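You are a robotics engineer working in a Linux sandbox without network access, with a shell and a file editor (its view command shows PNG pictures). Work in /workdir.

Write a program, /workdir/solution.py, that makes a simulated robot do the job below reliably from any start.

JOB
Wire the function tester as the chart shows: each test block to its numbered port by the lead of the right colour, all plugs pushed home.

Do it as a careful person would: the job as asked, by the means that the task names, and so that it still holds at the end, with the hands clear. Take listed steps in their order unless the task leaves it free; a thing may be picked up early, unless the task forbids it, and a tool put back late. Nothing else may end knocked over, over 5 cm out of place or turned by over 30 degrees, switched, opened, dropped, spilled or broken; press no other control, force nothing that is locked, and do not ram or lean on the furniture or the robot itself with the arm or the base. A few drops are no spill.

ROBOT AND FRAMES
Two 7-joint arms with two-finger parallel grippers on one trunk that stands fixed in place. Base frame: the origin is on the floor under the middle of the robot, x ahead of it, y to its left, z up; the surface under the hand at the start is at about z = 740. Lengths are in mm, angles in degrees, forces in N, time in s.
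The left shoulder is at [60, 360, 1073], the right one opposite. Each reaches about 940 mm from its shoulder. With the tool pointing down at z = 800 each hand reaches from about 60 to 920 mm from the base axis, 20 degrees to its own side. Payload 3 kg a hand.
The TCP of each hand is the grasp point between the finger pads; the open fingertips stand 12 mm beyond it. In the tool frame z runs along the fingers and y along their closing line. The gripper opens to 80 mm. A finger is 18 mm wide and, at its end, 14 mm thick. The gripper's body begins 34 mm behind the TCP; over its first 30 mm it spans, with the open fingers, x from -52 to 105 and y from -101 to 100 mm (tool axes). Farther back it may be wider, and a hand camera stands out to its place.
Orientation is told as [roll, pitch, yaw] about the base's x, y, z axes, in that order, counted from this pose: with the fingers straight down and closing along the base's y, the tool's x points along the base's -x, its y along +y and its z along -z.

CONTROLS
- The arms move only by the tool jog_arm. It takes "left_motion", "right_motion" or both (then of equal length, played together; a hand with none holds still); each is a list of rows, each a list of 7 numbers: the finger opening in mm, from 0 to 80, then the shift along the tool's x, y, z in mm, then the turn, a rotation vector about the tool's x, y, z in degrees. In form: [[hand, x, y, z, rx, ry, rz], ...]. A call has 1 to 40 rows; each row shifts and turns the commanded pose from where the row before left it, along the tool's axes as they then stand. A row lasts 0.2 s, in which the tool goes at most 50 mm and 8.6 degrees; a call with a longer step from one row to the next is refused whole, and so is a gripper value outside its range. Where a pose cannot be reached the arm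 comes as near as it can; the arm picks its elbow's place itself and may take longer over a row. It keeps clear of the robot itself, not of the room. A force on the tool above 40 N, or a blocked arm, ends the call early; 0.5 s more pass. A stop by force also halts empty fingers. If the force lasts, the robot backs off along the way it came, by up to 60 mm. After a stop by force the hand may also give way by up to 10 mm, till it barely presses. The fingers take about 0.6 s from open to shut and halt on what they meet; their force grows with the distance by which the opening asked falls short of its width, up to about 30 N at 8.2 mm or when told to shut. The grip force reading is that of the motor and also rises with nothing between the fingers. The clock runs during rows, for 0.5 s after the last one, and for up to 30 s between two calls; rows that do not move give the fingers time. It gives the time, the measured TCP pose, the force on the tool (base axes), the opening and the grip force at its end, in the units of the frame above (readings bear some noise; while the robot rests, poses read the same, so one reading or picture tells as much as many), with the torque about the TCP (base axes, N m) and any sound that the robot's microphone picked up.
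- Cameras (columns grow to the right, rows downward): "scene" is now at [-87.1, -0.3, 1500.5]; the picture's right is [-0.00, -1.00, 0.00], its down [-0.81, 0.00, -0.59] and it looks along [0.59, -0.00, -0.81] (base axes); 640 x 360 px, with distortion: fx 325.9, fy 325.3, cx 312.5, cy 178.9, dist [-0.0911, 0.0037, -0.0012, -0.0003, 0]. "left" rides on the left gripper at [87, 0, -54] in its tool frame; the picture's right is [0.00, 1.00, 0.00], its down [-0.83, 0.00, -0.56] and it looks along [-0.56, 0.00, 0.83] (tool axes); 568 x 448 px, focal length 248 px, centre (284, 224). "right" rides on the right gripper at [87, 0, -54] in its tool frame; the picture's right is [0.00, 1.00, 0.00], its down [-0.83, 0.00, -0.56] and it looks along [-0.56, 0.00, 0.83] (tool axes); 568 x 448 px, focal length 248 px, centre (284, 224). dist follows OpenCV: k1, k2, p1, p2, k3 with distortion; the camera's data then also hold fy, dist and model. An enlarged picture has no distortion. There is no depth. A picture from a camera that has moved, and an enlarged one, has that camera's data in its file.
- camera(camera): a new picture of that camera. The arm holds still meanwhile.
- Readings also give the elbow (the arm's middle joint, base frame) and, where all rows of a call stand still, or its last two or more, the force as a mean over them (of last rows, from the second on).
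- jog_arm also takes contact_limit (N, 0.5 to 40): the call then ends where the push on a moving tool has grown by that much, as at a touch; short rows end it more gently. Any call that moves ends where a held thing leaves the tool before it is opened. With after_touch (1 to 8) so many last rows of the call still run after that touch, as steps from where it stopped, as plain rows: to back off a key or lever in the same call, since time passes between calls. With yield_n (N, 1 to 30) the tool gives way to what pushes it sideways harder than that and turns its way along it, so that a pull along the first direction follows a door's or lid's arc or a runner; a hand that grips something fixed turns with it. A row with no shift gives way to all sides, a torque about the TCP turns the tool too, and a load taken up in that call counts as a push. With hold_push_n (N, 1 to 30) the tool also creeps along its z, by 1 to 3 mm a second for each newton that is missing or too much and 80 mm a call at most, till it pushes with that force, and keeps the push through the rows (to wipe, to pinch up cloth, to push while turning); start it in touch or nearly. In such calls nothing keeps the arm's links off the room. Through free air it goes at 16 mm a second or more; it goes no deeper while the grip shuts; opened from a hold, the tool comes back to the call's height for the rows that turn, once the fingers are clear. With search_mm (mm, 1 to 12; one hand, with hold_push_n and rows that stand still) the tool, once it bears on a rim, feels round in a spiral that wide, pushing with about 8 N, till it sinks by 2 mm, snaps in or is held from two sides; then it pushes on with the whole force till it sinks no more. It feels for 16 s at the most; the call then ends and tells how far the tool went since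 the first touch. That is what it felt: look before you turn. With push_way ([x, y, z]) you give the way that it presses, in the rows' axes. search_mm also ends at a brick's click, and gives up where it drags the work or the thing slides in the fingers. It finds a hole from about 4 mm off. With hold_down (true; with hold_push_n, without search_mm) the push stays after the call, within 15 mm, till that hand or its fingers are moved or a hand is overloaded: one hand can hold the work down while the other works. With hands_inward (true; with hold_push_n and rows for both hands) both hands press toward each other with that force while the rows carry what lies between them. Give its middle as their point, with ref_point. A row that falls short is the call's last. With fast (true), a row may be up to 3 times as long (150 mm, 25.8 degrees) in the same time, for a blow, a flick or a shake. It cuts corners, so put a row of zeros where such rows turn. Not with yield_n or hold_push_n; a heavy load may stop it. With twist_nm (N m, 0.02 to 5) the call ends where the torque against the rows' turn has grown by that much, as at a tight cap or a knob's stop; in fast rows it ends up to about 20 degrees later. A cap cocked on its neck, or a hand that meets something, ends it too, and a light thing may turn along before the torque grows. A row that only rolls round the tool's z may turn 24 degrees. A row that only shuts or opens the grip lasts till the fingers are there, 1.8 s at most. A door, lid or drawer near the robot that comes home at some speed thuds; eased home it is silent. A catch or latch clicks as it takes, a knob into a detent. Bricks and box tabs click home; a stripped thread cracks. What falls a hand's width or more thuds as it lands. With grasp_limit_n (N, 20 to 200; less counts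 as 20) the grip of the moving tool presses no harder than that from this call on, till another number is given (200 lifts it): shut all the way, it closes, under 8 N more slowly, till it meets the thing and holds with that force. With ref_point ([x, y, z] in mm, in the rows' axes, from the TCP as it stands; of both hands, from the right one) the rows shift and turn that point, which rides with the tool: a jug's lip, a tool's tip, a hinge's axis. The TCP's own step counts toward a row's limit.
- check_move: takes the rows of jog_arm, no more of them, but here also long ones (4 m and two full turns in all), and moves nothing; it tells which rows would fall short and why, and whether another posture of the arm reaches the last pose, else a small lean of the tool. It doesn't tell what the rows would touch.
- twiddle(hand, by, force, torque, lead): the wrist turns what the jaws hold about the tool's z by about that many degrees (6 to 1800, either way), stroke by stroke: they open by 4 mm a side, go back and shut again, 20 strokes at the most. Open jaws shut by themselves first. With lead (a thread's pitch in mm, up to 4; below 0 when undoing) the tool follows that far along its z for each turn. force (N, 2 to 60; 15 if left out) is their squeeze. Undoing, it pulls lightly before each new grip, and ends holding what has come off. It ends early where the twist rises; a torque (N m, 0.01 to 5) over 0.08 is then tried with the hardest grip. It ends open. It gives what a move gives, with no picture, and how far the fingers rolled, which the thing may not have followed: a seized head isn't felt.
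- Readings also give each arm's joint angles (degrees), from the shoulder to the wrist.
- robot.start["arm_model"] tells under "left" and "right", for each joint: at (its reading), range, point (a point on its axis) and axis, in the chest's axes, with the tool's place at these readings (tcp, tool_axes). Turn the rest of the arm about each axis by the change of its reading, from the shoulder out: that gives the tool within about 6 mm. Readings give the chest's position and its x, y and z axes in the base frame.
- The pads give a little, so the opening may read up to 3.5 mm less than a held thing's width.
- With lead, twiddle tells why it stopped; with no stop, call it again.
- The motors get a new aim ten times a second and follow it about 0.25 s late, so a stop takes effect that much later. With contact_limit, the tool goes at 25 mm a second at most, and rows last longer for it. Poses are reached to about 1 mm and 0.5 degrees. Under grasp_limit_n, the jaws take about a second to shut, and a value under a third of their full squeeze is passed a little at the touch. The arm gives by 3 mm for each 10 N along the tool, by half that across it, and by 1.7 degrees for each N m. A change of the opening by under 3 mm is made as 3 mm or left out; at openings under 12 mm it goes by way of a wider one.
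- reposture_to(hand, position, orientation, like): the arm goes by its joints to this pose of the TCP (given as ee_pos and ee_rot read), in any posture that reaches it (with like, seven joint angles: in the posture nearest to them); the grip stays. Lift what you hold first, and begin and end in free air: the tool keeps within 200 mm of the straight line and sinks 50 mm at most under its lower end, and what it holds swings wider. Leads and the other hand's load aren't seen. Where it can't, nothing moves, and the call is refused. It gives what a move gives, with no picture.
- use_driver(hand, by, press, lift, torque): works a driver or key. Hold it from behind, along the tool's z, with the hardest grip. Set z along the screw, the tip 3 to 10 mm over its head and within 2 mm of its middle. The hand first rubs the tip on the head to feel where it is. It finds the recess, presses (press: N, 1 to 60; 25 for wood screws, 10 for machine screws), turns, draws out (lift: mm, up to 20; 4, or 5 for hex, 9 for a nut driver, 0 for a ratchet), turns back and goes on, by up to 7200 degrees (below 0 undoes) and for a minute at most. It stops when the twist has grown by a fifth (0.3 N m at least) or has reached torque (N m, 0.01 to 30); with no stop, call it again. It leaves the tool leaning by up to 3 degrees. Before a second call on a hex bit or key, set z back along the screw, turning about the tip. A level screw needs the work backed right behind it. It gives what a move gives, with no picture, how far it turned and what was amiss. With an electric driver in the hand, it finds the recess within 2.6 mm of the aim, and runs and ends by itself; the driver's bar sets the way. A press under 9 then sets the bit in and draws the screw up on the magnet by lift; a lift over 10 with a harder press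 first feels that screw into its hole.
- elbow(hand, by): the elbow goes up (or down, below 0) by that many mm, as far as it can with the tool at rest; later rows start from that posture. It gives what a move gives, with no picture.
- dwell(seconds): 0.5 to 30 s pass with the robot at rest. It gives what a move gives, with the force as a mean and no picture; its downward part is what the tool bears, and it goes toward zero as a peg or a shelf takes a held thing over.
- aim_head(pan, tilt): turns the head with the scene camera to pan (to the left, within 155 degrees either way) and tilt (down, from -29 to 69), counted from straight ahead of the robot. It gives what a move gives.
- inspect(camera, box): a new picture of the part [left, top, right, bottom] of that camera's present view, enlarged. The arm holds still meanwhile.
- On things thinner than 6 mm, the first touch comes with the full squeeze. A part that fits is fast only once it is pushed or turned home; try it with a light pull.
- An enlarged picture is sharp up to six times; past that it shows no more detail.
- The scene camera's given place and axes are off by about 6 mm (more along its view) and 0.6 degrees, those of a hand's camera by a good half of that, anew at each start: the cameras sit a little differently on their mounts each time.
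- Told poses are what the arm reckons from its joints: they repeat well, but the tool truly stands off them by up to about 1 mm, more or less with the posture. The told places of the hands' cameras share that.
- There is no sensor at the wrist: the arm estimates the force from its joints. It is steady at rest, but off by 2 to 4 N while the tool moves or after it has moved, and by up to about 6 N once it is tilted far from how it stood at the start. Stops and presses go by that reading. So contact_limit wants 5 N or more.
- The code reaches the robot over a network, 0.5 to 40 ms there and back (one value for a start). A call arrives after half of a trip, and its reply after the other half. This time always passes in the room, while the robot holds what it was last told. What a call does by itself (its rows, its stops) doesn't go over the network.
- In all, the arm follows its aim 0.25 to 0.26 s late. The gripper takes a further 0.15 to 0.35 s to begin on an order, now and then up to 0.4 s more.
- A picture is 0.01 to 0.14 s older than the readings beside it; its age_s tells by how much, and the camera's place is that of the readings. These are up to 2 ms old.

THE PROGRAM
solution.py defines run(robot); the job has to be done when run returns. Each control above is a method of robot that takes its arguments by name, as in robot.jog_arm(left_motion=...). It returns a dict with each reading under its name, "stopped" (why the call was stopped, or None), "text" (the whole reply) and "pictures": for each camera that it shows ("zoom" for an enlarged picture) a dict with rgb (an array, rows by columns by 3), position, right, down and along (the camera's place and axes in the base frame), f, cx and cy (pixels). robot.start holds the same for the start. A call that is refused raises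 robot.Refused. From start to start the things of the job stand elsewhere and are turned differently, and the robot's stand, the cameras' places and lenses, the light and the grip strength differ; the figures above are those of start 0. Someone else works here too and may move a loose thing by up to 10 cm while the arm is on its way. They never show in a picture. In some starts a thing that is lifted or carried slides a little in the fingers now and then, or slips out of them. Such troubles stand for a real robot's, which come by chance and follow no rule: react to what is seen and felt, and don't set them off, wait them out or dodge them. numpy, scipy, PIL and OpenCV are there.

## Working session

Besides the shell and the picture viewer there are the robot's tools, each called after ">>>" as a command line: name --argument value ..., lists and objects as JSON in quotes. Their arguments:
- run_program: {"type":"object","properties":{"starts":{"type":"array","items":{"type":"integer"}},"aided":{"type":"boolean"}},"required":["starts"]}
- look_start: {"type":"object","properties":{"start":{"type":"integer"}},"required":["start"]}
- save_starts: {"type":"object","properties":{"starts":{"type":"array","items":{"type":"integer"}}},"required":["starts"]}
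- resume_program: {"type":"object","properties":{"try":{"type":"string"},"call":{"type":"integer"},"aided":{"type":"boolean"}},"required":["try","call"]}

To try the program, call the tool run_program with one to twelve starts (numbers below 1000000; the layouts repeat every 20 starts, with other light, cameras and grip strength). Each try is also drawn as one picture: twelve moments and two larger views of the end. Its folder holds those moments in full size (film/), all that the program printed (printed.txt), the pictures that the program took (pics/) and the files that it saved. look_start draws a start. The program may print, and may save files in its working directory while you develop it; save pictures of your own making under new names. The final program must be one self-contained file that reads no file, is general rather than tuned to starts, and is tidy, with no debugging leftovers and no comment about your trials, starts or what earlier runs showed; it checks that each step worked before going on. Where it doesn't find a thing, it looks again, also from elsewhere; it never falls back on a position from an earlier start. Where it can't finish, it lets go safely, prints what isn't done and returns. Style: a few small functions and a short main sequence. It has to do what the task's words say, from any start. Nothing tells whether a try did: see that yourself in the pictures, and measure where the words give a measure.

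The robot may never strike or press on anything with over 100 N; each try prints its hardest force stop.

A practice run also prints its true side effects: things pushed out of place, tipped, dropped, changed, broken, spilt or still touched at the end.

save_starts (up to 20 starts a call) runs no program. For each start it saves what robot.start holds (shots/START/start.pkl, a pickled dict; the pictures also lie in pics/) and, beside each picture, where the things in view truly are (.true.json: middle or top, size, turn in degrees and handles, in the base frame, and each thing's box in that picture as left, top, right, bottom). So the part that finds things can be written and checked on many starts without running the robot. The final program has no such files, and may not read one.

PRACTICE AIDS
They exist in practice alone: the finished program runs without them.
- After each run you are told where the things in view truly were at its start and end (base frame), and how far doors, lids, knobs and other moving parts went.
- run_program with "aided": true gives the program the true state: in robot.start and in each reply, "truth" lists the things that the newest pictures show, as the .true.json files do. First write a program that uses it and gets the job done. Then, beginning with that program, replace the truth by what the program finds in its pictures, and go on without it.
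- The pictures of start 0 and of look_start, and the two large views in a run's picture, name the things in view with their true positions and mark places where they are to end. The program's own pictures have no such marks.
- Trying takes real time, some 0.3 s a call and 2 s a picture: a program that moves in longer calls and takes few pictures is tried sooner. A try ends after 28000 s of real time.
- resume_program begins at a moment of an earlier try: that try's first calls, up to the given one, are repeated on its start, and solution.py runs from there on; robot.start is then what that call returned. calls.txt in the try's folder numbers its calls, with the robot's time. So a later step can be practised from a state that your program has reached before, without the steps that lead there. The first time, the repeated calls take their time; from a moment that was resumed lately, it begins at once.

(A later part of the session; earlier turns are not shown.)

```bash
cd /workdir && cat src/40_hand.py src/70_plan.py
```

```text
# ---------------------------------------------------------------- the hands

@dataclass
class Pose:
    """A place of the TCP. The hand's camera side faces `heading` and is raised by `lean`."""
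    point: np.ndarray
    heading: float
    lean: float

    @property
    def axes(self):
        ahead, c, s = unit(self.heading), np.cos(np.radians(self.lean)), np.sin(np.radians(self.lean))
        return np.column_stack([c * ahead + s * UP, unit(self.heading - 90), s * ahead - c * UP])

    def shifted(self, by):
        return Pose(self.point + by, self.heading, self.lean)

    def at_height(self, height):
        return Pose(at_height(self.point, height), self.heading, self.lean)

    def raised(self, height):
        """The pose at that height, unless it is higher."""
        return self.at_height(max(height, self.point[2] - TABLE))

    def tipped(self, by, about):
        """The pose with so much more lean, turned about that point."""
        pose = Pose(about, self.heading, self.lean + by)
        return pose.shifted(pose.axes @ self.axes.T @ (self.point - about))

    def distance(self, other):
        """How far off the other pose is, with a degree counted as a millimetre."""
        return np.linalg.norm([*(self.point - other.point), self.heading - other.heading, self.lean - other.lean])

    def toward(self, other, share):
        return Pose(*(a + share * (b - a) for a, b in zip(vars(self).values(), vars(other).values())))


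class Hand:
    LENS = np.array([87.0, 0.0, -54.0])

    def __init__(self, robot, side):
        self.robot, self.side, self.sign = robot, side, SIDES[side]
        self.camera = Camera(robot, side)
        self.shoulder = np.array([60.0, 360.0 * self.sign, 1073.0])
        self.home = Pose(np.array([380.0, 540.0 * self.sign, 1060.0]), 180.0 * self.sign, 0.0)
        self.pose, self.opening, self.rest_posture = self.home, 80.0, None
        self.read(robot.start)

    def read(self, reply):
        self.reply = reply
        self.width, self.force = reply[f'{self.side}_width'], np.array(reply[f'{self.side}_wrist_force'])
        self.joints = np.array(reply[f'{self.side}_joint angles'])
        turn = Rotation.from_euler('xyz', reply[f'{self.side}_ee_rot'], degrees=True)
        self.axes = turn.as_matrix() @ np.diag([-1.0, 1.0, -1.0])
        heading = self.pose.heading + wrap(heading_of(self.axes[:, 0]) - self.pose.heading)
        self.pose = Pose(np.array(reply[f'{self.side}_ee_pos']), heading, np.degrees(np.arcsin(self.axes[2, 0])))
        return reply

    def route(self, poses, step, turn):
        """The rows that lead through the poses, each with the pose that it ends in."""
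        last, point, axes = self.pose, self.pose.point, self.axes
        for goal in poses:
            swing = np.hypot(goal.heading - last.heading, goal.lean - last.lean)
            tip = np.degrees(Rotation.from_matrix(axes.T @ last.axes).magnitude())
            count = int(max(np.linalg.norm(goal.point - last.point) / step, (swing + tip) / turn)) + 1
            for i in range(1, count + 1):
                pose = last.toward(goal, i / count)
                lag = Rotation.from_matrix(last.axes.T @ self.axes).as_rotvec() * (last is self.pose)
                aim = pose.axes @ Rotation.from_rotvec(lag * (1 - i / count)).as_matrix()
                twist = Rotation.from_matrix(axes.T @ aim).as_rotvec(degrees=True)
                yield [self.opening, *map(float, axes.T @ (pose.point - point)), *map(float, twist)], pose
                point, axes = pose.point, aim
            last = goal

    def turned(self, heading, point):
        """That heading, counted the way round in which this arm's wrist gets there over that point."""
        middle = heading_of(point - self.shoulder) + 152 * self.sign
        return middle + wrap(heading - middle)

    def strain(self, point):
        """A cost for working far from the shoulder, or close under it."""
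        return 0.1 * apart(point, self.shoulder) + lack(apart(point, self.shoulder), 370)

    def reaches(self, *poses):
        rows = [row for row, _ in self.route(poses, 150.0, 30.0)]
        return 'every row is in reach' in self.robot.check_move(**{f'{self.side}_motion': rows})

    def jog(self, rows, **options):
        try:
            return self.read(self.robot.jog_arm(**{f'{self.side}_motion': rows}, **options))
        except self.robot.Refused as reason:
            raise Failed(f'a move of the {self.side} hand was refused') from reason

    def move(self, *poses, step=40.0, **options):
        """Go through the poses; tells whether the hand got to the last one."""
        route = list(self.route(poses, step, 8.0))
        for first in range(0, len(route), 18):
            rows, ends = zip(*route[first:first + 18])
            self.pose = ends[len(ends) // 2]
            if self.jog(list(rows), **options)['stopped']:
                return False
        return self.pose.distance(poses[-1]) < 5

    def go(self, *poses):
        """Go through free air."""
        if not self.move(*poses) and (self.reply['stopped'] or not self.move(poses[-1])):
            raise Failed(f'the {self.side} hand did not get where it was sent')

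    def ease(self, *poses):
        """Go gently, stopping at every touch or tug; after one, go on only as long as that gains way."""
        for pose in poses:
            left = np.inf
            while not self.move(pose, contact_limit=GENTLE) and self.pose.distance(pose) > 5.5:
                before, left = left, self.pose.distance(pose)
                if before - left < 8:
                    raise Failed(f'the {self.side} hand is held back')

    def settle(self, pose):
        """Take out what is left of the way to a pose close by."""
        for _ in range(2):
            if np.linalg.norm(self.pose.point - pose.point) > 0.8:
                self.move(pose, contact_limit=GENTLE)

    def lower(self, pose):
        """Come down to the table; tells whether the fingers got there, or came to rest on something."""
        self.ease(pose.at_height(CARRY - 25), pose.shifted(13 * UP))
        self.settle(pose.shifted(13 * UP))
        self.move(pose, step=1.5, contact_limit=GENTLE)
        return self.pose.point[2] - pose.point[2] < 2

    def still(self, rows):
        return [[self.opening] + [0.0] * 6] * rows

    def grip(self, opening):
        self.opening = float(opening)
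        self.jog(self.still(3))

    def viewpoint(self, lens, heading, lean):
        """The pose that puts the camera at `lens`."""
        pose = Pose(lens, heading, lean)
        return pose.shifted(-pose.axes @ self.LENS)

    def park(self):
        """Up and out to the side, into the posture from which every errand starts."""
        arrived = self.move(self.pose.raised(150), self.home)
        if self.rest_posture is None:
            self.rest_posture = self.joints
        elif not arrived or abs(self.joints - self.rest_posture).max() > 25:
            with suppress(self.robot.Refused):
                reply = self.robot.reposture_to(hand=self.side, position=self.home.point.tolist(),
                                                orientation=[0, 0, 0], like=self.rest_posture.tolist())
                self.pose = self.home
                self.read(reply)


# ---------------------------------------------------------------- what to do next

@dataclass
class End:
    """A loose end of a lead: its plug if that shows, and its cord from there on, as seen from `eye`."""
    colour: str
    plug: Plug
    course: np.ndarray
    eye: np.ndarray


@dataclass
class Step:
    """Something that a hand can do with a lead: it comes down to `pose` with that opening, and then follows `path`."""
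    cost: float
    action: object
    hand: Hand
    end: End
    opening: float
    pose: Pose
    path: list
    socket: int = None


@lru_cache
def hand_outline(opening):
    """Points on the fingers, the body and the camera of a hand, in its tool frame."""
    lines = []
    for x, y in product((-1, 1), repeat=2):
        lines += [[(9 * x, y * opening / 2, 12), (9 * x, y * (opening / 2 + 14), 12), (11 * x, y * (opening / 2 + 26), -23)],
                  [(18 * x, 101 * y, -35), (32 * x, 101 * y, -95), (45 * x, 0, -113)],
                  [(-18, 16 * y, -35), (-52, 16 * y, -45), (-52, 16 * y, -81)],
                  [(32, 13 * y, -80), (73, 13 * y, -64), (92, 13 * y, -50), (105, 13 * y, -65)]]
        lines += [[(half * x, 0, z), (half * x, 101 * y, z)] for half, z in ((3, -35), (10, -35), (18, -35), (23, -55), (27, -75))]
    return np.vstack([np.linspace(a, b, int(np.linalg.norm(np.subtract(a, b)) / 9) + 2)
                      for line in lines for a, b in zip(line, line[1:])])


def over_table(point, heading, lean, clearance):
    """The pose over that point in which the fingertips clear the table by so much."""
    tip = 12 * np.cos(np.radians(lean)) + 9 * abs(np.sin(np.radians(lean)))
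    return Pose(at_height(point, tip + clearance), heading, lean)


class Bench:
    """The fixture, the wiring that is asked for, and how far it has come."""

    def __init__(self, wall, wiring, blocks, ports):
        self.wall, self.wiring, self.seated, self.tried = wall, wiring, set(), []
        self.lengths = dict.fromkeys(wiring, 0.0)
        self.axes = np.column_stack([wall.right, wall.inward, UP])
        self.boxes = [self.box(wall.sockets[ports].mean(0), 127, 0, 150, 103)]
        for socket in wall.sockets[blocks]:
            self.boxes += [self.box(socket, 39, 0, 62, 77), self.box(socket, 32, 10, 55, 106)]

    def box(self, point, half_width, near, far, height):
        return at_height(point, 0) @ self.axes + [[-half_width, near, -50], [half_width, far, height]]

    def room(self, pose, opening):
        """How far a hand in that pose stays from the fixture and the seated plugs."""
        boxes = np.array(self.boxes + [self.box(self.wall.sockets[s], 9, -40, 0, 48) for s in self.seated])
        points = ((pose.point + hand_outline(opening) @ pose.axes.T) @ self.axes)[:, None]
        return np.maximum(boxes[:, 0] - points, points - boxes[:, 1]).max(-1).min()

    def least_gap(self, points):
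        """How far from the wall things are to be laid, for the hand to have room beside them."""
        aside = abs((points[:, None] - self.wall.sockets[list(self.seated)]) @ self.wall.right)
        return 135 + 25 * (aside < 55).any(1)

    def distrust(self, action, end, point):
        """An extra cost for doing again what has been tried on that lead at that place."""
        return 0.6 * DISTRUST * sum(step.action is action and step.end.colour == end.colour and apart(step.pose.point, point) < 35
                                    for step in self.tried)

    def loose(self):
        """The colours of the leads that are not yet plugged in at both ends, as one text."""
        return ', '.join(colour for colour, sockets in self.wiring.items() if not self.seated.issuperset(sockets))

    def colour(self, socket):
        return next(colour for colour, sockets in self.wiring.items() if socket in sockets)

    def free(self, colour):
        return [socket for socket in self.wiring[colour] if socket not in self.seated]

    def anchors(self, colour):
        return [socket for socket in self.wiring[colour] if socket in self.seated]

    def ends(self, table, colour):
        """The loose ends of that lead; the longest that it has been seen to be is noted."""
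        count = len(self.free(colour))
        plugs = [plug for plug in table.plugs(colour) if self.wall.gap(plug.point) > 12
                 or all(apart(plug.point, self.wall.sockets[socket]) > 45 for socket in self.seated)][:count]
        ends = [(plug, table.trace(colour, plug.point - (BODY / 2 + BOOT) * unit(plug.heading))) for plug in plugs]
        if len(ends) == 1 and count == 2:
            ends.append((None, ends[0][1][::-1]))
        elif not ends and count == 1 and table.own(colour).any():
            ends.append((None, table.trace(colour, self.wall.sockets[self.anchors(colour)[0]])[::-1]))
        if len(ends) == 2:
            self.lengths[colour] = max(self.lengths[colour], *(5 * len(course) for _, course in ends))
        return [End(colour, *end, table.eye) for end in ends]

    def before(self, socket, gap, height):
        """A pose in front of that socket."""
        return Pose(at_height(self.wall.sockets[socket] - gap * self.wall.inward, height), self.wall.heading, GRIP_LEAN)

    def seat(self, socket):
        """The pose of a hand that holds a plug which is home in that socket."""
        return self.before(socket, BODY / 2 + GRIP_BACK, SOCKET_HEIGHT + 8)


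def grip_pose(plug, heading, clearance):
    return over_table(plug.point - GRIP_BACK * unit(heading), heading, GRIP_LEAN, clearance)


def plug_grip(table, clearances, colour, plug, heading):
    """The opening and the pose that take the plug, or None if it is covered or boxed in.

    Where cords lie beside it, the fingers stay on top of them and open so little that none gets in between.
    """
    cords, plugs, _ = clearances
    ahead, aside = unit(plug.heading), unit(plug.heading + 90)
    pads = at_height(plug.point - GRIP_BACK * ahead, CORD / 2) + np.linspace(-22, 22, 15)[:, None] * aside
    top = [a * ahead + b * (a > -BODY / 2) * aside for a in range(-20, 9, 2) for b in (-4, 0, 4)]
    if table.lying_on(at_height(plug.point, THICK) + top) - {colour}:
        return None
    if table.at(cords, pads).min() > 11:
        return GRIP_OPENING, grip_pose(plug, heading, 1.5)
    if table.at(plugs, pads[2:-2] + 5 * UP).min() > 12:
        return NARROW_OPENING, grip_pose(plug, heading, CORD + 1)


def landing(bench, table, clearances, colour, socket):
    """The best place for the far plug of a lead that is laid toward that socket, and its cost."""
    cords, plugs, _ = clearances
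    wall, places = bench.wall, table.places
    side = np.sign(sum(bench.wiring[colour]) - 2 * socket) * wall.right
    cost = (lack(table.at(cords, places), 40) + 2 * lack(table.at(plugs, places), 80) + 3 * lack(table.at(table.inside, places), 75)
            + 3 * lack(wall.gap(places), 160) + 3 * lack((places - wall.sockets[socket]) @ side, 100)
            + abs(apart(places, wall.sockets[socket]) - bench.lengths[colour] + 70))
    return places[cost.argmin()], cost.min()


def hoists(bench, table, clearances, end):
    """For either socket, the way that lifts the whole lead clear and lays it down on top of all others, with its cost."""
    wall, height = bench.wall, bench.lengths[end.colour] + 25
    middle = end.course.mean(0)
    middle += (wall.gap(middle) - np.clip(wall.gap(middle) + 30, 170, 250)) * wall.inward
    for socket in bench.wiring[end.colour]:
        place, cost = landing(bench, table, clearances, end.colour, socket)
        yield cost, socket, [Pose(at_height(point + 40 * wall.inward, height), wall.heading, HOIST_LEAN) for point in (middle, place)]


def carries(bench, action, hand, end, opening, pose, ways):
    """The steps that take a plug in that pose and bring it to its socket by one of the ways."""
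    for cost, socket, path in ways:
        seat = bench.seat(socket)
        cost += hand.strain(seat.point) + hand.strain(pose.point) + bench.distrust(action, end, pose.point)
        path = [pose.at_height(200 if path else CARRY), *path, bench.before(socket, 90, CARRY), seat]
        yield Step(cost, action, hand, end, opening, pose, path, socket)


def plugging_steps(bench, table, clearances, end, hand):
    """Ways to carry the plug to a socket, if it can be taken as it lies; the first plug of a lead goes by a hoist."""
    grip = end.plug and plug_grip(table, clearances, end.colour, end.plug, hand.turned(end.plug.heading, end.plug.point))
    if grip and abs(grip[1].heading) < 200 and bench.room(grip[1], GRIP_OPENING) > 3:
        ways = [(0, bench.free(end.colour)[0], [])] if bench.anchors(end.colour) else hoists(bench, table, clearances, end)
        yield from carries(bench, plug_in, hand, end, *grip, ways)


def replugging_steps(bench, table, clearances, end, hand):
    """Ways to begin the lead anew: its seated plug is drawn out and goes by a hoist."""
    for socket in bench.anchors(end.colour):
        for step in carries(bench, plug_anew, hand, end, GRIP_OPENING, bench.seat(socket), hoists(bench, table, clearances, end)):
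            step.path[0] = bench.before(socket, 150, 200)
            yield step


def cord_places(end):
    """Places on the nearer half of the cord: their distance from the plug's middle, the point and the heading toward the plug."""
    for i in range(3, len(end.course) // 2, 2):
        yield BODY / 2 + BOOT + 5 * i, end.course[i], heading_of(end.course[i - 3] - end.course[i + 3])


def best_pinch(bench, table, clearances, end, hand, flip):
    """The best way to take the cord, with the camera toward the plug or (flip) away from it.

    Near the wall the hand only has room if the fingers close at a skew to the cord.
    """
    ways = []
    for length, point, heading in cord_places(end):
        cost = 0.6 * abs(length - 55) + lack(105, length) + hand.strain(point) + bench.distrust(lay_out, end, point)
        for skew, lean in product((0, 25, -25, 40, -40, 50, -50, 60, -60), (0, 9, -9)):
            pose = over_table(point, hand.turned(heading + skew + flip, point), lean, PINCH_CLEARANCE)
            to_wall = unit(heading + skew) @ bench.wall.inward
            if abs(pose.heading) < 235 and bench.wall.gap(point) > 30:
                ways.append((cost + 0.7 * abs(skew) + abs(lean) + 20 * to_wall, pose, skew, length))
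    for cost, pose, skew, length in sorted(ways, key=lambda way: way[0]):
        cos, sin, _ = unit(abs(skew))
        opening = round(2 * (7 + 9 * sin) / cos)
        pads = at_height(pose.point, CORD / 2) + np.linspace(-1, 1, 15)[:, None] * (opening / 2 + 7) * unit(pose.heading + 90)
        cords, plugs, own = (table.at(clearance, pads) for clearance in clearances)
        if cords.min() > 11.5 and plugs.min() > 16 and own[[0, -1]].min() > 10.5 and bench.room(pose, opening) > 3:
            return cost, opening, pose, pose.heading - skew, length


def free_place(bench, table, clearances, end, heading, length):
    """Where to put down a cord, held that far from its plug, so that the plug lies free with that heading.

    The cord behind the hand is neither to be pushed nor to drag its other plug far, and is to keep off other plugs.
    """
    cords, plugs, _ = clearances
    places, way = table.places, unit(heading)
    moved = apart(places, end.plug.point if end.plug else end.course[0])
    holds = places - length * way
    behind = end.course[int((length - BODY / 2 - BOOT) / 5):]
    tail = behind[:40][-1]
    pads = places + np.linspace(-25, 25, 6)[:, None, None] * np.cross(UP, way)
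    cost = 0.4 * moved + 10 * lack(moved, 45) + 8 * lack(table.at(cords, pads).min(0), 18) + 3 * lack(table.at(cords, holds), 15)
    cost += 1.5 * lack(apart(holds, tail), apart(behind[0], tail) - 10) + lack(5 * len(behind) + 80, apart(holds, behind[-1]))
    cost += 3 * lack((holds - tail) @ unit(heading_of(behind[0] - tail)), apart(behind[0], tail) / 2)
    cost += 3 * lack(table.at(plugs, np.linspace(holds, tail, 8)[1:5]).min(0), 25)
    for points, from_plugs in ((places, 45), (holds, 25)):
        cost += 10 * (lack(table.at(plugs, points), from_plugs) + 3 * lack(table.at(table.inside, points), 55)
                      + lack(bench.wall.gap(points), bench.least_gap(points)))
    for socket in bench.anchors(end.colour):
        boot = bench.wall.sockets[socket] - (BODY + BOOT) * bench.wall.inward
        cost += 50 * lack(bench.lengths[end.colour] - length - 60, np.maximum(apart(holds, boot), apart(places - 60 * way, boot)))
    return holds[cost.argmin()]


def laying_steps(bench, table, clearances, end, hand):
    """Ways to take the end by its cord and lay it in a free place, along the wall."""
    for flip in (0, 180):
        pinch = best_pinch(bench, table, clearances, end, hand, flip)
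        if pinch:
            cost, opening, pose, square, length = pinch
            square += np.clip((bench.wall.heading - square) % 180 - 90, -50, 50)
            goal = over_table(free_place(bench, table, clearances, end, square - flip, length), square, 0, 4)
            via = goal.shifted(max(length - 60, 0) * unit(square - flip)).at_height(max(CARRY, 30 + 0.8 * length))
            if bench.room(goal, GRIP_OPENING) > 3:
                yield Step(cost + lack(180, abs(square)), lay_out, hand, end, opening, pose, [pose.at_height(CARRY), via, goal])


def raking_steps(bench, table, clearances, end, hand):
    """Ways to set the shut fingers down between the wall and the cord, and draw it out."""
    for length, point, heading in cord_places(end):
        draw = 85 - bench.wall.gap(point)
        if draw < 15 or abs(unit(heading) @ bench.wall.inward) > 0.6:
            continue
        path = point - np.linspace(-18, draw + 10, 12)[:, None] * bench.wall.inward
        clutter = sum(lack(table.at(clearance, path), 22).mean() for clearance in clearances[:2])
        cost = 120 + 0.3 * abs(length - 115) + 10 * clutter + hand.strain(point) + bench.distrust(rake, end, point)
        for behind, (turn, lean) in product((14, 9, 6, 3), ((180, -10), (180, -20), (180, -28), (0, 35), (0, 44))):
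            pose = over_table(point + behind * bench.wall.inward, hand.turned(bench.wall.heading + turn, point), lean, PINCH_CLEARANCE)
            if behind >= 14 - 0.25 * abs(lean) - 6 * (turn == 0) and bench.room(pose, 0) > 1.5:
                goal = pose.shifted(-(draw + behind) * bench.wall.inward)
                yield Step(cost + 8 * max(9 - behind, 0) + abs(lean), rake, hand, end, 0, pose, [goal])
                break


def queue(bench, table, leads):
    """The leads in the order in which to wire them: one that is begun, then the uppermost and nearest to the wall."""
    def place(colour):
        course = max((end.course for end in leads[colour]), key=len)
        covered = len(table.lying_on(ndimage.zoom(course, (3, 1), order=1)) & set(leads) - {colour})
        return bench.wall.gap(course).mean() + 150 * covered - 1000 * len(bench.anchors(colour))
    return [leads[colour] for colour in sorted(leads, key=place)]


def next_step(bench, table, hands):
    """First fetch leads that lie with both plugs at the foot of the wall; then wire lead after lead."""
    def cramped(end):
        return not end.plug or bench.room(grip_pose(end.plug, end.plug.heading, 1.5), GRIP_OPENING) <= 3

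    leads = {colour: ends for colour in COLOURS if (ends := bench.ends(table, colour))}
    clearances = {colour: table.clearances(colour, [leads[other][0].course for other in leads if other != colour])
                  for colour in leads}
    order, freeing = queue(bench, table, leads), (laying_steps, raking_steps, replugging_steps)
    stages = [(ends, freeing) for ends in order if all(map(cramped, ends))] + [*product(order, ((plugging_steps,), freeing))]
    for most in DISTRUST * np.array([1, 2, 3, 5, np.inf]):
        for ends, kinds in stages:
            steps = [step for end, kind, hand in product(ends, kinds, hands)
                     for step in kind(bench, table, clearances[end.colour], end, hand) if step.cost < most]
            for step in sorted(steps, key=lambda step: step.cost)[:12]:
                if step.hand.reaches(step.pose.at_height(150), step.pose, *step.path):
                    return step
```

```bash
cd /workdir && cat src/80_steps.py src/90_main.py
```

```text
# ---------------------------------------------------------------- the steps

def close_up(hand, wall, point):
    """The map round that point, from the hand's camera."""
    picture, sheet = hand.camera.look(), plan_sheet(point, hand.pose.heading, (120, 120))
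    return Map(sheet, *picture.sample(sheet.points), picture.position, wall)


def look_down(step, wall):
    """Bring the hand over its pose; the map of what lies there now."""
    step.hand.opening = float(step.opening)
    step.hand.go(step.pose.at_height(150), step.pose.at_height(CARRY))
    return close_up(step.hand, wall, at_height(step.pose.point, CORD / 2))


def check_hold(hand, widths):
    if not widths[0] < hand.width < widths[1]:
        raise Failed(f'the {hand.side} hand does not hold what it should')


def take(hand, pose, widths):
    """Come down round the thing and shut the fingers on it."""
    if not hand.lower(pose):
        raise Failed(f'the {hand.side} hand came to rest on something')
    hand.grip(0)
    check_hold(hand, widths)


def let_go(hand):
    """Open a little, and wide once the fingers are over the plugs, so that no cord stays between them."""
    hand.grip(GRIP_OPENING)
    hand.move(hand.pose.shifted(25 * UP), step=15)
    hand.grip(80)
    hand.move(hand.pose.raised(150), step=20)


def put_down(hand, pose):
    """Set what the hand holds down in that pose."""
    if hand.width > 1:
        for goal in (hand.pose.raised(CARRY), pose.at_height(CARRY), pose.shifted(UP)):
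            hand.move(goal, contact_limit=GENTLE)


def take_aim(bench, hand, socket):
    """Look at the plug in the hand; the pose that holds it level, with its pin a little before its socket."""
    check_hold(hand, PLUG_WIDTHS)
    hand.camera.look()
    picture = hand.camera.zoom(hand.pose.point + np.array(list(product((-20, 42), (-15, 15), (-8, 25)))) @ hand.axes.T)
    root, level = fit_held(picture, hand.pose, 45 * (hand.width > THICK + 2))
    for more in (0, 2, -2, 3.5, -4):
        seat = Pose(bench.wall.sockets[socket], bench.wall.heading, level + more)
        seat = seat.shifted(-seat.axes @ root)
        if 0 < seat.lean < 60 and seat.point[2] > TABLE + 28 and bench.room(seat, THICK) > 0.5 and hand.reaches(seat):
            return seat.shifted(-(PIN + 12) * bench.wall.inward)
    raise Failed(f'the {bench.colour(socket)} plug sits askew in the fingers')


def press(hand, wall, way):
    """Push toward the wall till the plug stands firm; tells whether it was heard to snap in."""
    ahead = [0.0, *map(float, 2 * hand.axes.T @ wall.inward), 0.0, 0.0, 0.0]
    return 'snap' in hand.jog([ahead] * (way // 2), contact_limit=PUSH)['text']


def rock_in(bench, hand, socket):
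    """Tip a plug whose pin binds down and up about its socket, pushing each time; tells whether it snapped in."""
    for pose in [hand.pose.tipped(by, bench.wall.sockets[socket]) for by in (-6, 6)]:
        if bench.room(pose, THICK) > 0.5:
            hand.move(pose, contact_limit=PUSH)
            if 'snap' in hand.reply['text'] or press(hand, bench.wall, 12):
                return True
    return False


def push_home(bench, hand, socket):
    """Push the held plug into its socket; where the pin meets the rim, draw back, look again and aim a little beside.

    The socket draws the hand onto its axis, which puts the measured row of sockets right.
    """
    wall, outlook = bench.wall, hand.pose
    for aside, up in ((0, 0), (0, 0), (2.5, -1), (-2.5, 1)):
        ready = take_aim(bench, hand, socket).shifted(aside * wall.right + up * UP)
        hand.ease(ready)
        hand.settle(ready)
        check_hold(hand, PLUG_WIDTHS)
        if press(hand, wall, 40) or rock_in(bench, hand, socket):
            wall.sockets += 0.5 * np.clip((hand.pose.point - wall.sockets[socket]) @ wall.right, -2, 2) * wall.right
            bench.seated.add(socket)
            return
        hand.move(hand.pose.shifted((wall.gap(hand.pose.point) - wall.gap(ready.point)) * wall.inward), step=10)
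        hand.ease(outlook)
    raise Failed(f'the {bench.colour(socket)} plug did not snap in')


def carry_home(bench, step, origin):
    """Carry the held plug along the path and push it home; if that fails, lay it back or before its socket."""
    hand = step.hand
    try:
        hand.ease(*step.path[:-1])
        origin = bench.before(step.socket, 130, origin.point[2] - TABLE)
        push_home(bench, hand, step.socket)
    except Failed:
        put_down(hand, origin)
        raise


def plug_in(bench, step):
    """Take the plug where the hand's camera finds it, and bring it home."""
    hand, colour = step.hand, step.end.colour
    view = look_down(step, bench.wall)
    plug = min(view.plugs(colour), key=lambda plug: apart(plug.point, step.end.plug.point), default=None)
    same = plug and apart(plug.point, step.end.plug.point) < 15 and abs(turn := wrap(plug.heading - step.pose.heading)) < 30
    grip = same and plug_grip(view, view.clearances(colour), colour, plug, step.pose.heading + turn)
    if not grip or bench.room(grip[1], GRIP_OPENING) < 0:
        raise Failed(f'the {colour} plug does not lie free where it was seen')
    hand.opening, pose = grip
    take(hand, pose, PLUG_WIDTHS)
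    carry_home(bench, step, pose)


def take_seated(hand, seat):
    hand.opening = float(GRIP_OPENING)
    hand.go(seat.at_height(150), seat.at_height(CARRY))
    hand.ease(seat)
    hand.grip(0)
    check_hold(hand, PLUG_WIDTHS)


def plug_anew(bench, step):
    """Draw the lead's seated plug out, and bring it home again by a way that frees the other."""
    take_seated(step.hand, step.pose)
    step.hand.go(step.pose.shifted(-25 * bench.wall.inward))
    bench.seated -= set(bench.wiring[step.end.colour])
    carry_home(bench, step, step.pose.shifted(-130 * bench.wall.inward).at_height(17))


def lay_out(bench, step):
    """Take the cord near its plug, and lay that end down where the plug can be taken."""
    hand = step.hand
    middle = look_down(step, bench.wall).cord_near(step.end.colour, step.pose.point, step.pose.heading + 90, step.end.eye)
    pose = over_table(middle, step.pose.heading, step.pose.lean, PINCH_CLEARANCE)
    if bench.room(pose, step.opening) < 1:
        pose = step.pose
    take(hand, pose, CORD_WIDTHS)
    try:
        hand.ease(*step.path[:-1])
        check_hold(hand, CORD_WIDTHS)
    except Failed:
        put_down(hand, pose)
        raise
    hand.move(step.path[-1], contact_limit=GENTLE)


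def rake(bench, step):
    """Draw the cord away from the wall with the shut fingers."""
    hand = step.hand
    hand.opening = 0.0
    hand.go(step.pose.at_height(150), step.pose.at_height(CARRY))
    hand.lower(step.pose)
    hand.ease(*step.path)
    hand.move(hand.pose.shifted(4 * bench.wall.inward).at_height(CARRY), step=15)


def press_again(bench, hand, socket, rocking):
    """Take a seated plug and push it once more, as a tug on its cord may have drawn it out a little."""
    try:
        take_seated(hand, bench.seat(socket))
        if not press(hand, bench.wall, 24) and rocking:
            rock_in(bench, hand, socket)
    except Failed as reason:
        print(f'A plug was not pushed a second time: {reason}.')
    let_go(hand)


def plug_gap(bench, hand, socket):
    """How far the middle of a seated plug is from the wall, going by its rear half as seen from straight above."""
    wall, place = bench.wall, bench.wall.sockets[socket]
    hand.go(bench.before(socket, BODY + 70, 110))
    view = close_up(hand, wall, place - BODY * wall.inward)
    evidence = view.evidence(bench.colour(socket)) * np.float32(wall.gap(view.sheet.points) > BODY / 2)
    return max(np.arange(8, 24, 0.25), key=lambda gap: max(
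        view.likeness(evidence, place - gap * wall.inward + aside * wall.right, wall.heading) for aside in (-2, -1, 0, 1, 2)))


# ---------------------------------------------------------------- the job

def read_bench(head, hands):
    """Read the chart and measure the fixture; if that fails, again with the head at other angles."""
    for pan, tilt in HEAD_VIEWS:
        head.robot.aim_head(pan=pan, tilt=tilt)
        head.look()
        try:
            wall = find_wall(head)
            wiring, blocks, ports = read_wiring(head, wall)
            return Bench(calibrate(head, hands, wall, blocks, ports), wiring, blocks, ports)
        except Failed as reason:
            print(f'Looking again: {reason}.')
    raise Failed('the chart or the sockets cannot be made out, so no lead is plugged in')


def find_step(bench, head, hands):
    """The next step, or None if all plugs are in; if none is found, again with the head at other angles."""
    for pan, tilt in HEAD_VIEWS:
        head.robot.aim_head(pan=pan, tilt=tilt)
        table = survey(head, hands, bench.wall)
        bench.seated -= table.empty(bench.wall.sockets)
        if not bench.loose():
            return None
        if step := next_step(bench, table, hands):
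            return step
    raise Failed(f'no hand can get at what is still loose ({bench.loose()})')


def wire(bench, head, hands):
    """Step after step, till all plugs are seen to be in."""
    for _ in range(MOST_STEPS):
        step = find_step(bench, head, hands)
        if step is None:
            return
        bench.tried.append(step)
        try:
            step.action(bench, step)
        except Failed as reason:
            print(f'Trying otherwise: {reason}.')
        let_go(step.hand)
        step.hand.park()
    raise Failed(f'after many tries some leads are still loose ({bench.loose()})')


def press_all(bench, hands, doubtful):
    """Push every plug once more, rocking the doubtful ones; the sockets whose plugs still stand out of the row."""
    found = set()
    for hand in hands:
        gaps = {}
        for socket, place in enumerate(bench.wall.sockets):
            if hand is min(hands, key=lambda hand: hand.strain(place)):
                press_again(bench, hand, socket, socket in doubtful)
                gaps[socket] = plug_gap(bench, hand, socket)
        found |= {socket for socket, gap in gaps.items() if gap > np.median([*gaps.values()]) + 2}
        hand.park()
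    return found


def run(robot):
    head, hands = Camera(robot, 'scene'), [Hand(robot, side) for side in SIDES]
    for hand in hands:
        hand.park()
    try:
        bench, doubtful = read_bench(head, hands), set()
        for _ in range(4):
            wire(bench, head, hands)
            doubtful = press_all(bench, hands, doubtful)
            if not doubtful and not find_step(bench, head, hands):
                print('All leads are plugged in as the chart shows.')
                return
        print('Not done: some plugs do not stay home.')
    except Failed as reason:
        print(f'Not done: {reason}.')
```

```bash
cd /workdir && cat src/30_reading.py src/50_calibrate.py
```

```text
# ---------------------------------------------------------------- the fixture and the chart

class Wall:
    """The plane of the front faces of the tester and the blocks, with the sockets from left to right."""

    def __init__(self, sockets):
        self.sockets, self.middle = sockets, sockets.mean(0)
        slope = np.polyfit(sockets[:, 1], sockets[:, 0], 1)[0]
        self.heading = -float(np.degrees(np.arctan(slope)))
        self.inward, self.right = unit(self.heading), unit(self.heading - 90)

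    def gap(self, points):
        """How far the points lie in front of the wall."""
        return (self.middle - points) @ self.inward

    def sheet(self, middle, size, step):
        return Sheet(middle, self.right, -UP, size, step)


def find_wall(head):
    """The wall, from the straight row of ten socket holes."""
    sheet = plan_sheet(at_height([600, 30], SOCKET_HEIGHT), 0.0, (1140, 360))
    dots = dark_dots(head.scan(sheet, 3), sheet.step)
    rows = []
    for slope in np.arange(-0.25, 0.25, 0.003):
        level = dots[:, 1] - slope * dots[:, 0]
        rows += [dots[abs(level - own) < 3] for own in level]
    row = max(rows, key=lambda dots: dots[:, 2].sum(), default=dots)
    if len(row) < 2 * len(COLOURS):
        raise Failed('the row of sockets is not in sight')
    row = row[np.argsort(-row[:, 2])[:2 * len(COLOURS)]]
    return Wall(sheet.place(row[np.argsort(row[:, 0]), :2]))


def glyphs(ink):
    """The writing in a patch (ink high, ground low), cropped and scaled so that it can be compared."""
    ink = cv2.resize(ink, None, fx=3, fy=3, interpolation=cv2.INTER_CUBIC)
    ink = ink - np.percentile(ink, 30)
    parts, count = ndimage.label(ink > 0.5 * np.percentile(ink, 98))
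    if count == 0:
        raise Failed('a label cannot be read')
    areas = np.bincount(parts.ravel())[1:]
    x, y, w, h = cv2.boundingRect(np.isin(parts, 1 + np.flatnonzero(areas > 0.1 * areas.max())).astype(np.uint8))
    crop = cv2.resize(ink[y:y + h, x:x + w], (64, 24), interpolation=cv2.INTER_AREA)
    crop = cv2.GaussianBlur(crop, (0, 0), 1.0).ravel()
    return (crop - crop.mean()) / np.linalg.norm(crop - crop.mean())


def read_labels(head, wall):
    """The writing over each socket: {socket: name} of the blocks and {socket: digit} of the ports."""
    sheet = wall.sheet(wall.middle + 12 * UP, (apart(wall.sockets[0], wall.sockets[-1]) + 160, 70), 0.5)
    grey = head.scan(sheet, 3).mean(-1)
    names, digits = {}, {}
    for socket, (u, v) in enumerate(np.round(sheet.pixel(wall.sockets)).astype(int)):
        plate, beside = (grey[v, [u - d, u + d]].mean() for d in (22, 52))
        if beside < 0.6 * plate:
            names[socket] = glyphs(grey[v - 70:v - 30, u - 70:u + 70])
        else:
            digits[socket] = glyphs(-grey[v - 69:v - 14, u - 30:u + 30])
    return names, digits


def chart_tags(grey):
    """The corners of the chart's dark name tags, from the top row down."""
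    light = grey > 0.5 * cv2.dilate(grey, np.ones((41, 41)))
    dark = cv2.morphologyEx(np.uint8(~light), cv2.MORPH_CLOSE, np.ones((3, 3)))
    dark = cv2.morphologyEx(np.uint8(ndimage.binary_fill_holes(dark)), cv2.MORPH_OPEN, np.ones((21, 21)))
    tags = []
    for outline in cv2.findContours(dark, cv2.RETR_EXTERNAL, cv2.CHAIN_APPROX_NONE)[0]:
        points = outline[:, 0].astype(np.float32)
        corners = points[[np.argmax(points @ way) for way in ([-1, -1], [1, -1], [1, 1], [-1, 1])]]
        width, height = apart(corners[1], corners[0]), apart(corners[3], corners[0])
        x, y, w, h = cv2.boundingRect(outline)
        written = light[y + h // 3:y + h - h // 3, x + w // 8:x + w - w // 8].mean() > 0.12
        if written and 2 * height < width < min(3.6 * height, 200) and cv2.contourArea(outline) > 0.9 * width * height:
            tags.append(corners)
    columns = [[tag for tag in tags if abs(tag[0, 0] - own[0, 0]) < 50] for own in tags]
    return sorted(max(columns, key=len, default=[]), key=lambda tag: tag[0, 1])


def read_chart(head, wall):
    """The chart's rows as (block name, lead colour, port digit)."""
    back = 0.45 * wall.inward + np.sqrt(1 - 0.45 ** 2) * UP
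    sheet = Sheet(wall.middle + 240 * wall.inward + 120 * UP, wall.right, -back, (840, 420), 0.8)
    rgb = head.scan(sheet, 2)
    tags = chart_tags(rgb.mean(-1))
    if len(tags) != len(COLOURS):
        raise Failed('the chart is not in sight')
    box = np.float32([[0, 0], [110, 0], [110, 40], [0, 40]])
    slope = np.mean([(tag[1] + tag[2] - tag[0] - tag[3]) / 2 for tag in tags], 0)
    rows = []
    for tag in tags:
        down = (tag[2] + tag[3] - tag[0] - tag[1]) / 2
        even = tag.mean(0) + (box / box[2] - 0.5) @ np.float32([slope, down])
        warp = cv2.getAffineTransform(even[:3].astype(np.float32), box[:3] + np.float32([0, 10]))
        rows.append(read_row(cv2.warpAffine(rgb, warp, (520, 60), borderMode=cv2.BORDER_REPLICATE)))
    return rows


def read_row(rgb):
    """One straightened row of the chart; its tag fills columns 0 to 110 and rows 10 to 50."""
    grey = rgb.mean(-1)
    paper = np.percentile(rgb[:, 120:380].reshape(-1, 3), 70, axis=0)
    line = np.bincount(colour_labels(rgb[15:52, 120:180], paper).ravel() + 1, minlength=len(COLOURS))[1:]
    colour = COLOURS[line.argmax()] if line.max() > 150 else 'white'
    ink = rgb.max(-1) < 0.55 * paper.max()
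    ink[:, :330] = False
    marks = [(x + w // 2, y + h // 2) for x, y, w, h, _ in cv2.connectedComponentsWithStats(ink.astype(np.uint8))[2][1:]
             if 18 < h < 40 and w < 30 and abs(y + h / 2 - 30) < 14]
    if not marks:
        raise Failed('a port number on the chart cannot be read')
    u, v = min(marks)
    return glyphs(grey[12:48, 3:107]), colour, glyphs(-grey[max(v - 19, 0):v + 20, u - 16:u + 17])


def match(written, labels):
    """For each piece of writing, the socket whose label looks the same."""
    likeness = np.array(written) @ np.array(list(labels.values())).T
    rows, columns = linear_sum_assignment(likeness, maximize=True)
    if len(rows) < len(written) or likeness[rows, columns].min() < 0.5:
        raise Failed('the chart does not agree with the labels')
    return [list(labels)[column] for column in columns]


def read_wiring(head, wall):
    """For each lead colour its two sockets, the left one first; and which sockets are blocks and which ports."""
    names, colours, digits = zip(*read_chart(head, wall))
    blocks, ports = read_labels(head, wall)
    if sorted(colours) != sorted(COLOURS) or len(blocks) != len(ports):
        raise Failed('the chart does not agree with the bench')
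    wiring = {colour: sorted(ends) for colour, *ends in zip(colours, match(names, blocks), match(digits, ports))}
    return wiring, list(blocks), list(ports)


# ---------------------------------------------------------------- calibration

def socket_pictures(hand, wall, blocks, ports):
    """Pictures of the sockets on the hand's side: straight on first, then with the hand turned."""
    tester = wall.sockets[ports].mean(0)
    outer = wall.sockets[[s for s in blocks if (wall.sockets[s, 1] - tester[1]) * hand.sign > 0] or ports].mean(0)
    views = [(outer, 120, 0, 190, 180, 0), ((outer + tester) / 2, 120, 0, 190, 180, 0), (tester, 120, 0, 190, 180, 0),
             (tester, 170, 0, 140, 180, -20), (tester, 110, 110, 190, 90, 0), (tester, 60, 0, 200, 0, 20)]
    pictures = []
    for aim, gap, aside, height, heading, lean in views:
        lens = at_height(aim - gap * wall.inward - aside * hand.sign * wall.right, height)
        if hand.move(hand.viewpoint(lens, heading * hand.sign, lean)):
            pictures.append((hand.camera, hand.camera.look().data))
    hand.park()
    return pictures


def sightings(camera, data, wall, tolerance):
    """Where the picture shows the sockets, as (camera, picture data, socket, pixel)."""
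    picture = Picture(data, camera.error)
    found = []
    for socket, place in enumerate(wall.sockets):
        sheet = wall.sheet(place, (2 * tolerance + 16,) * 2, 0.4)
        rgb, inside = picture.sample(sheet.points)
        dots = dark_dots(rgb, sheet.step) if inside.mean() > 0.9 else []
        if len(dots):
            lowest = dots[dots[:, 1].argmax(), :2]
            found.append((camera, data, socket, picture.project(sheet.place(lowest))))
    return found


def adjust(wall, cameras, seen):
    """Fit a straight, level row of sockets and the errors of the cameras' mounts to the sightings."""
    spread = np.array([[6.0] * 3 + [0.6] * 3 if camera.name == 'scene' else [3.0] * 3 + [0.35] * 3 for camera in cameras])

    def unpack(x):
        shift, slant, rise, along = *x[spread.size:spread.size + 3], x[spread.size + 3:]
        across = (wall.sockets - wall.middle) @ wall.right + along
        middle = at_height(wall.middle + shift * wall.inward, SOCKET_HEIGHT + rise)
        return x[:spread.size].reshape(-1, 6) * spread, middle + np.outer(across, unit(wall.heading - 90 + slant))

    def misfit(x):
        errors, sockets = unpack(x)
        misses = [x[:spread.size], [x[spread.size + 2] / 0.7], x[spread.size:] / 30]
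        for camera, data, socket, pixel in seen:
            picture = Picture(data, errors[cameras.index(camera)])
            miss = (picture.project(sockets[socket]) - pixel) * np.linalg.norm(sockets[socket] - picture.position) / data['f']
            misses.append(miss / 0.6 / (1 + miss @ miss / 4) ** 0.4)
        return np.concatenate(misses)

    errors, sockets = unpack(least_squares(misfit, np.zeros(spread.size + 3 + len(wall.sockets))).x)
    for camera, error in zip(cameras, errors):
        camera.error = error
    return Wall(sockets)


def calibrate(head, hands, wall, blocks, ports):
    """The wall as all three cameras see it together; their mounts are put right on the way."""
    cameras = [head] + [hand.camera for hand in hands]
    from_head = [(head, head.whole.data, socket, head.whole.project(place)) for socket, place in enumerate(wall.sockets)]
    pictures = [socket_pictures(hand, wall, blocks, ports) for hand in hands]
    for count, tolerance in ((3, 22), (None, 8), (None, 3)):
        seen = [s for own in pictures for view in own[:count] for s in sightings(*view, wall, tolerance)]
        wall = adjust(wall, cameras, from_head + seen)
    if min(sum(s[0] is hand.camera for s in seen) for hand in hands) < len(wall.sockets):
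        raise Failed('the hands do not see the sockets')
    return wall
```

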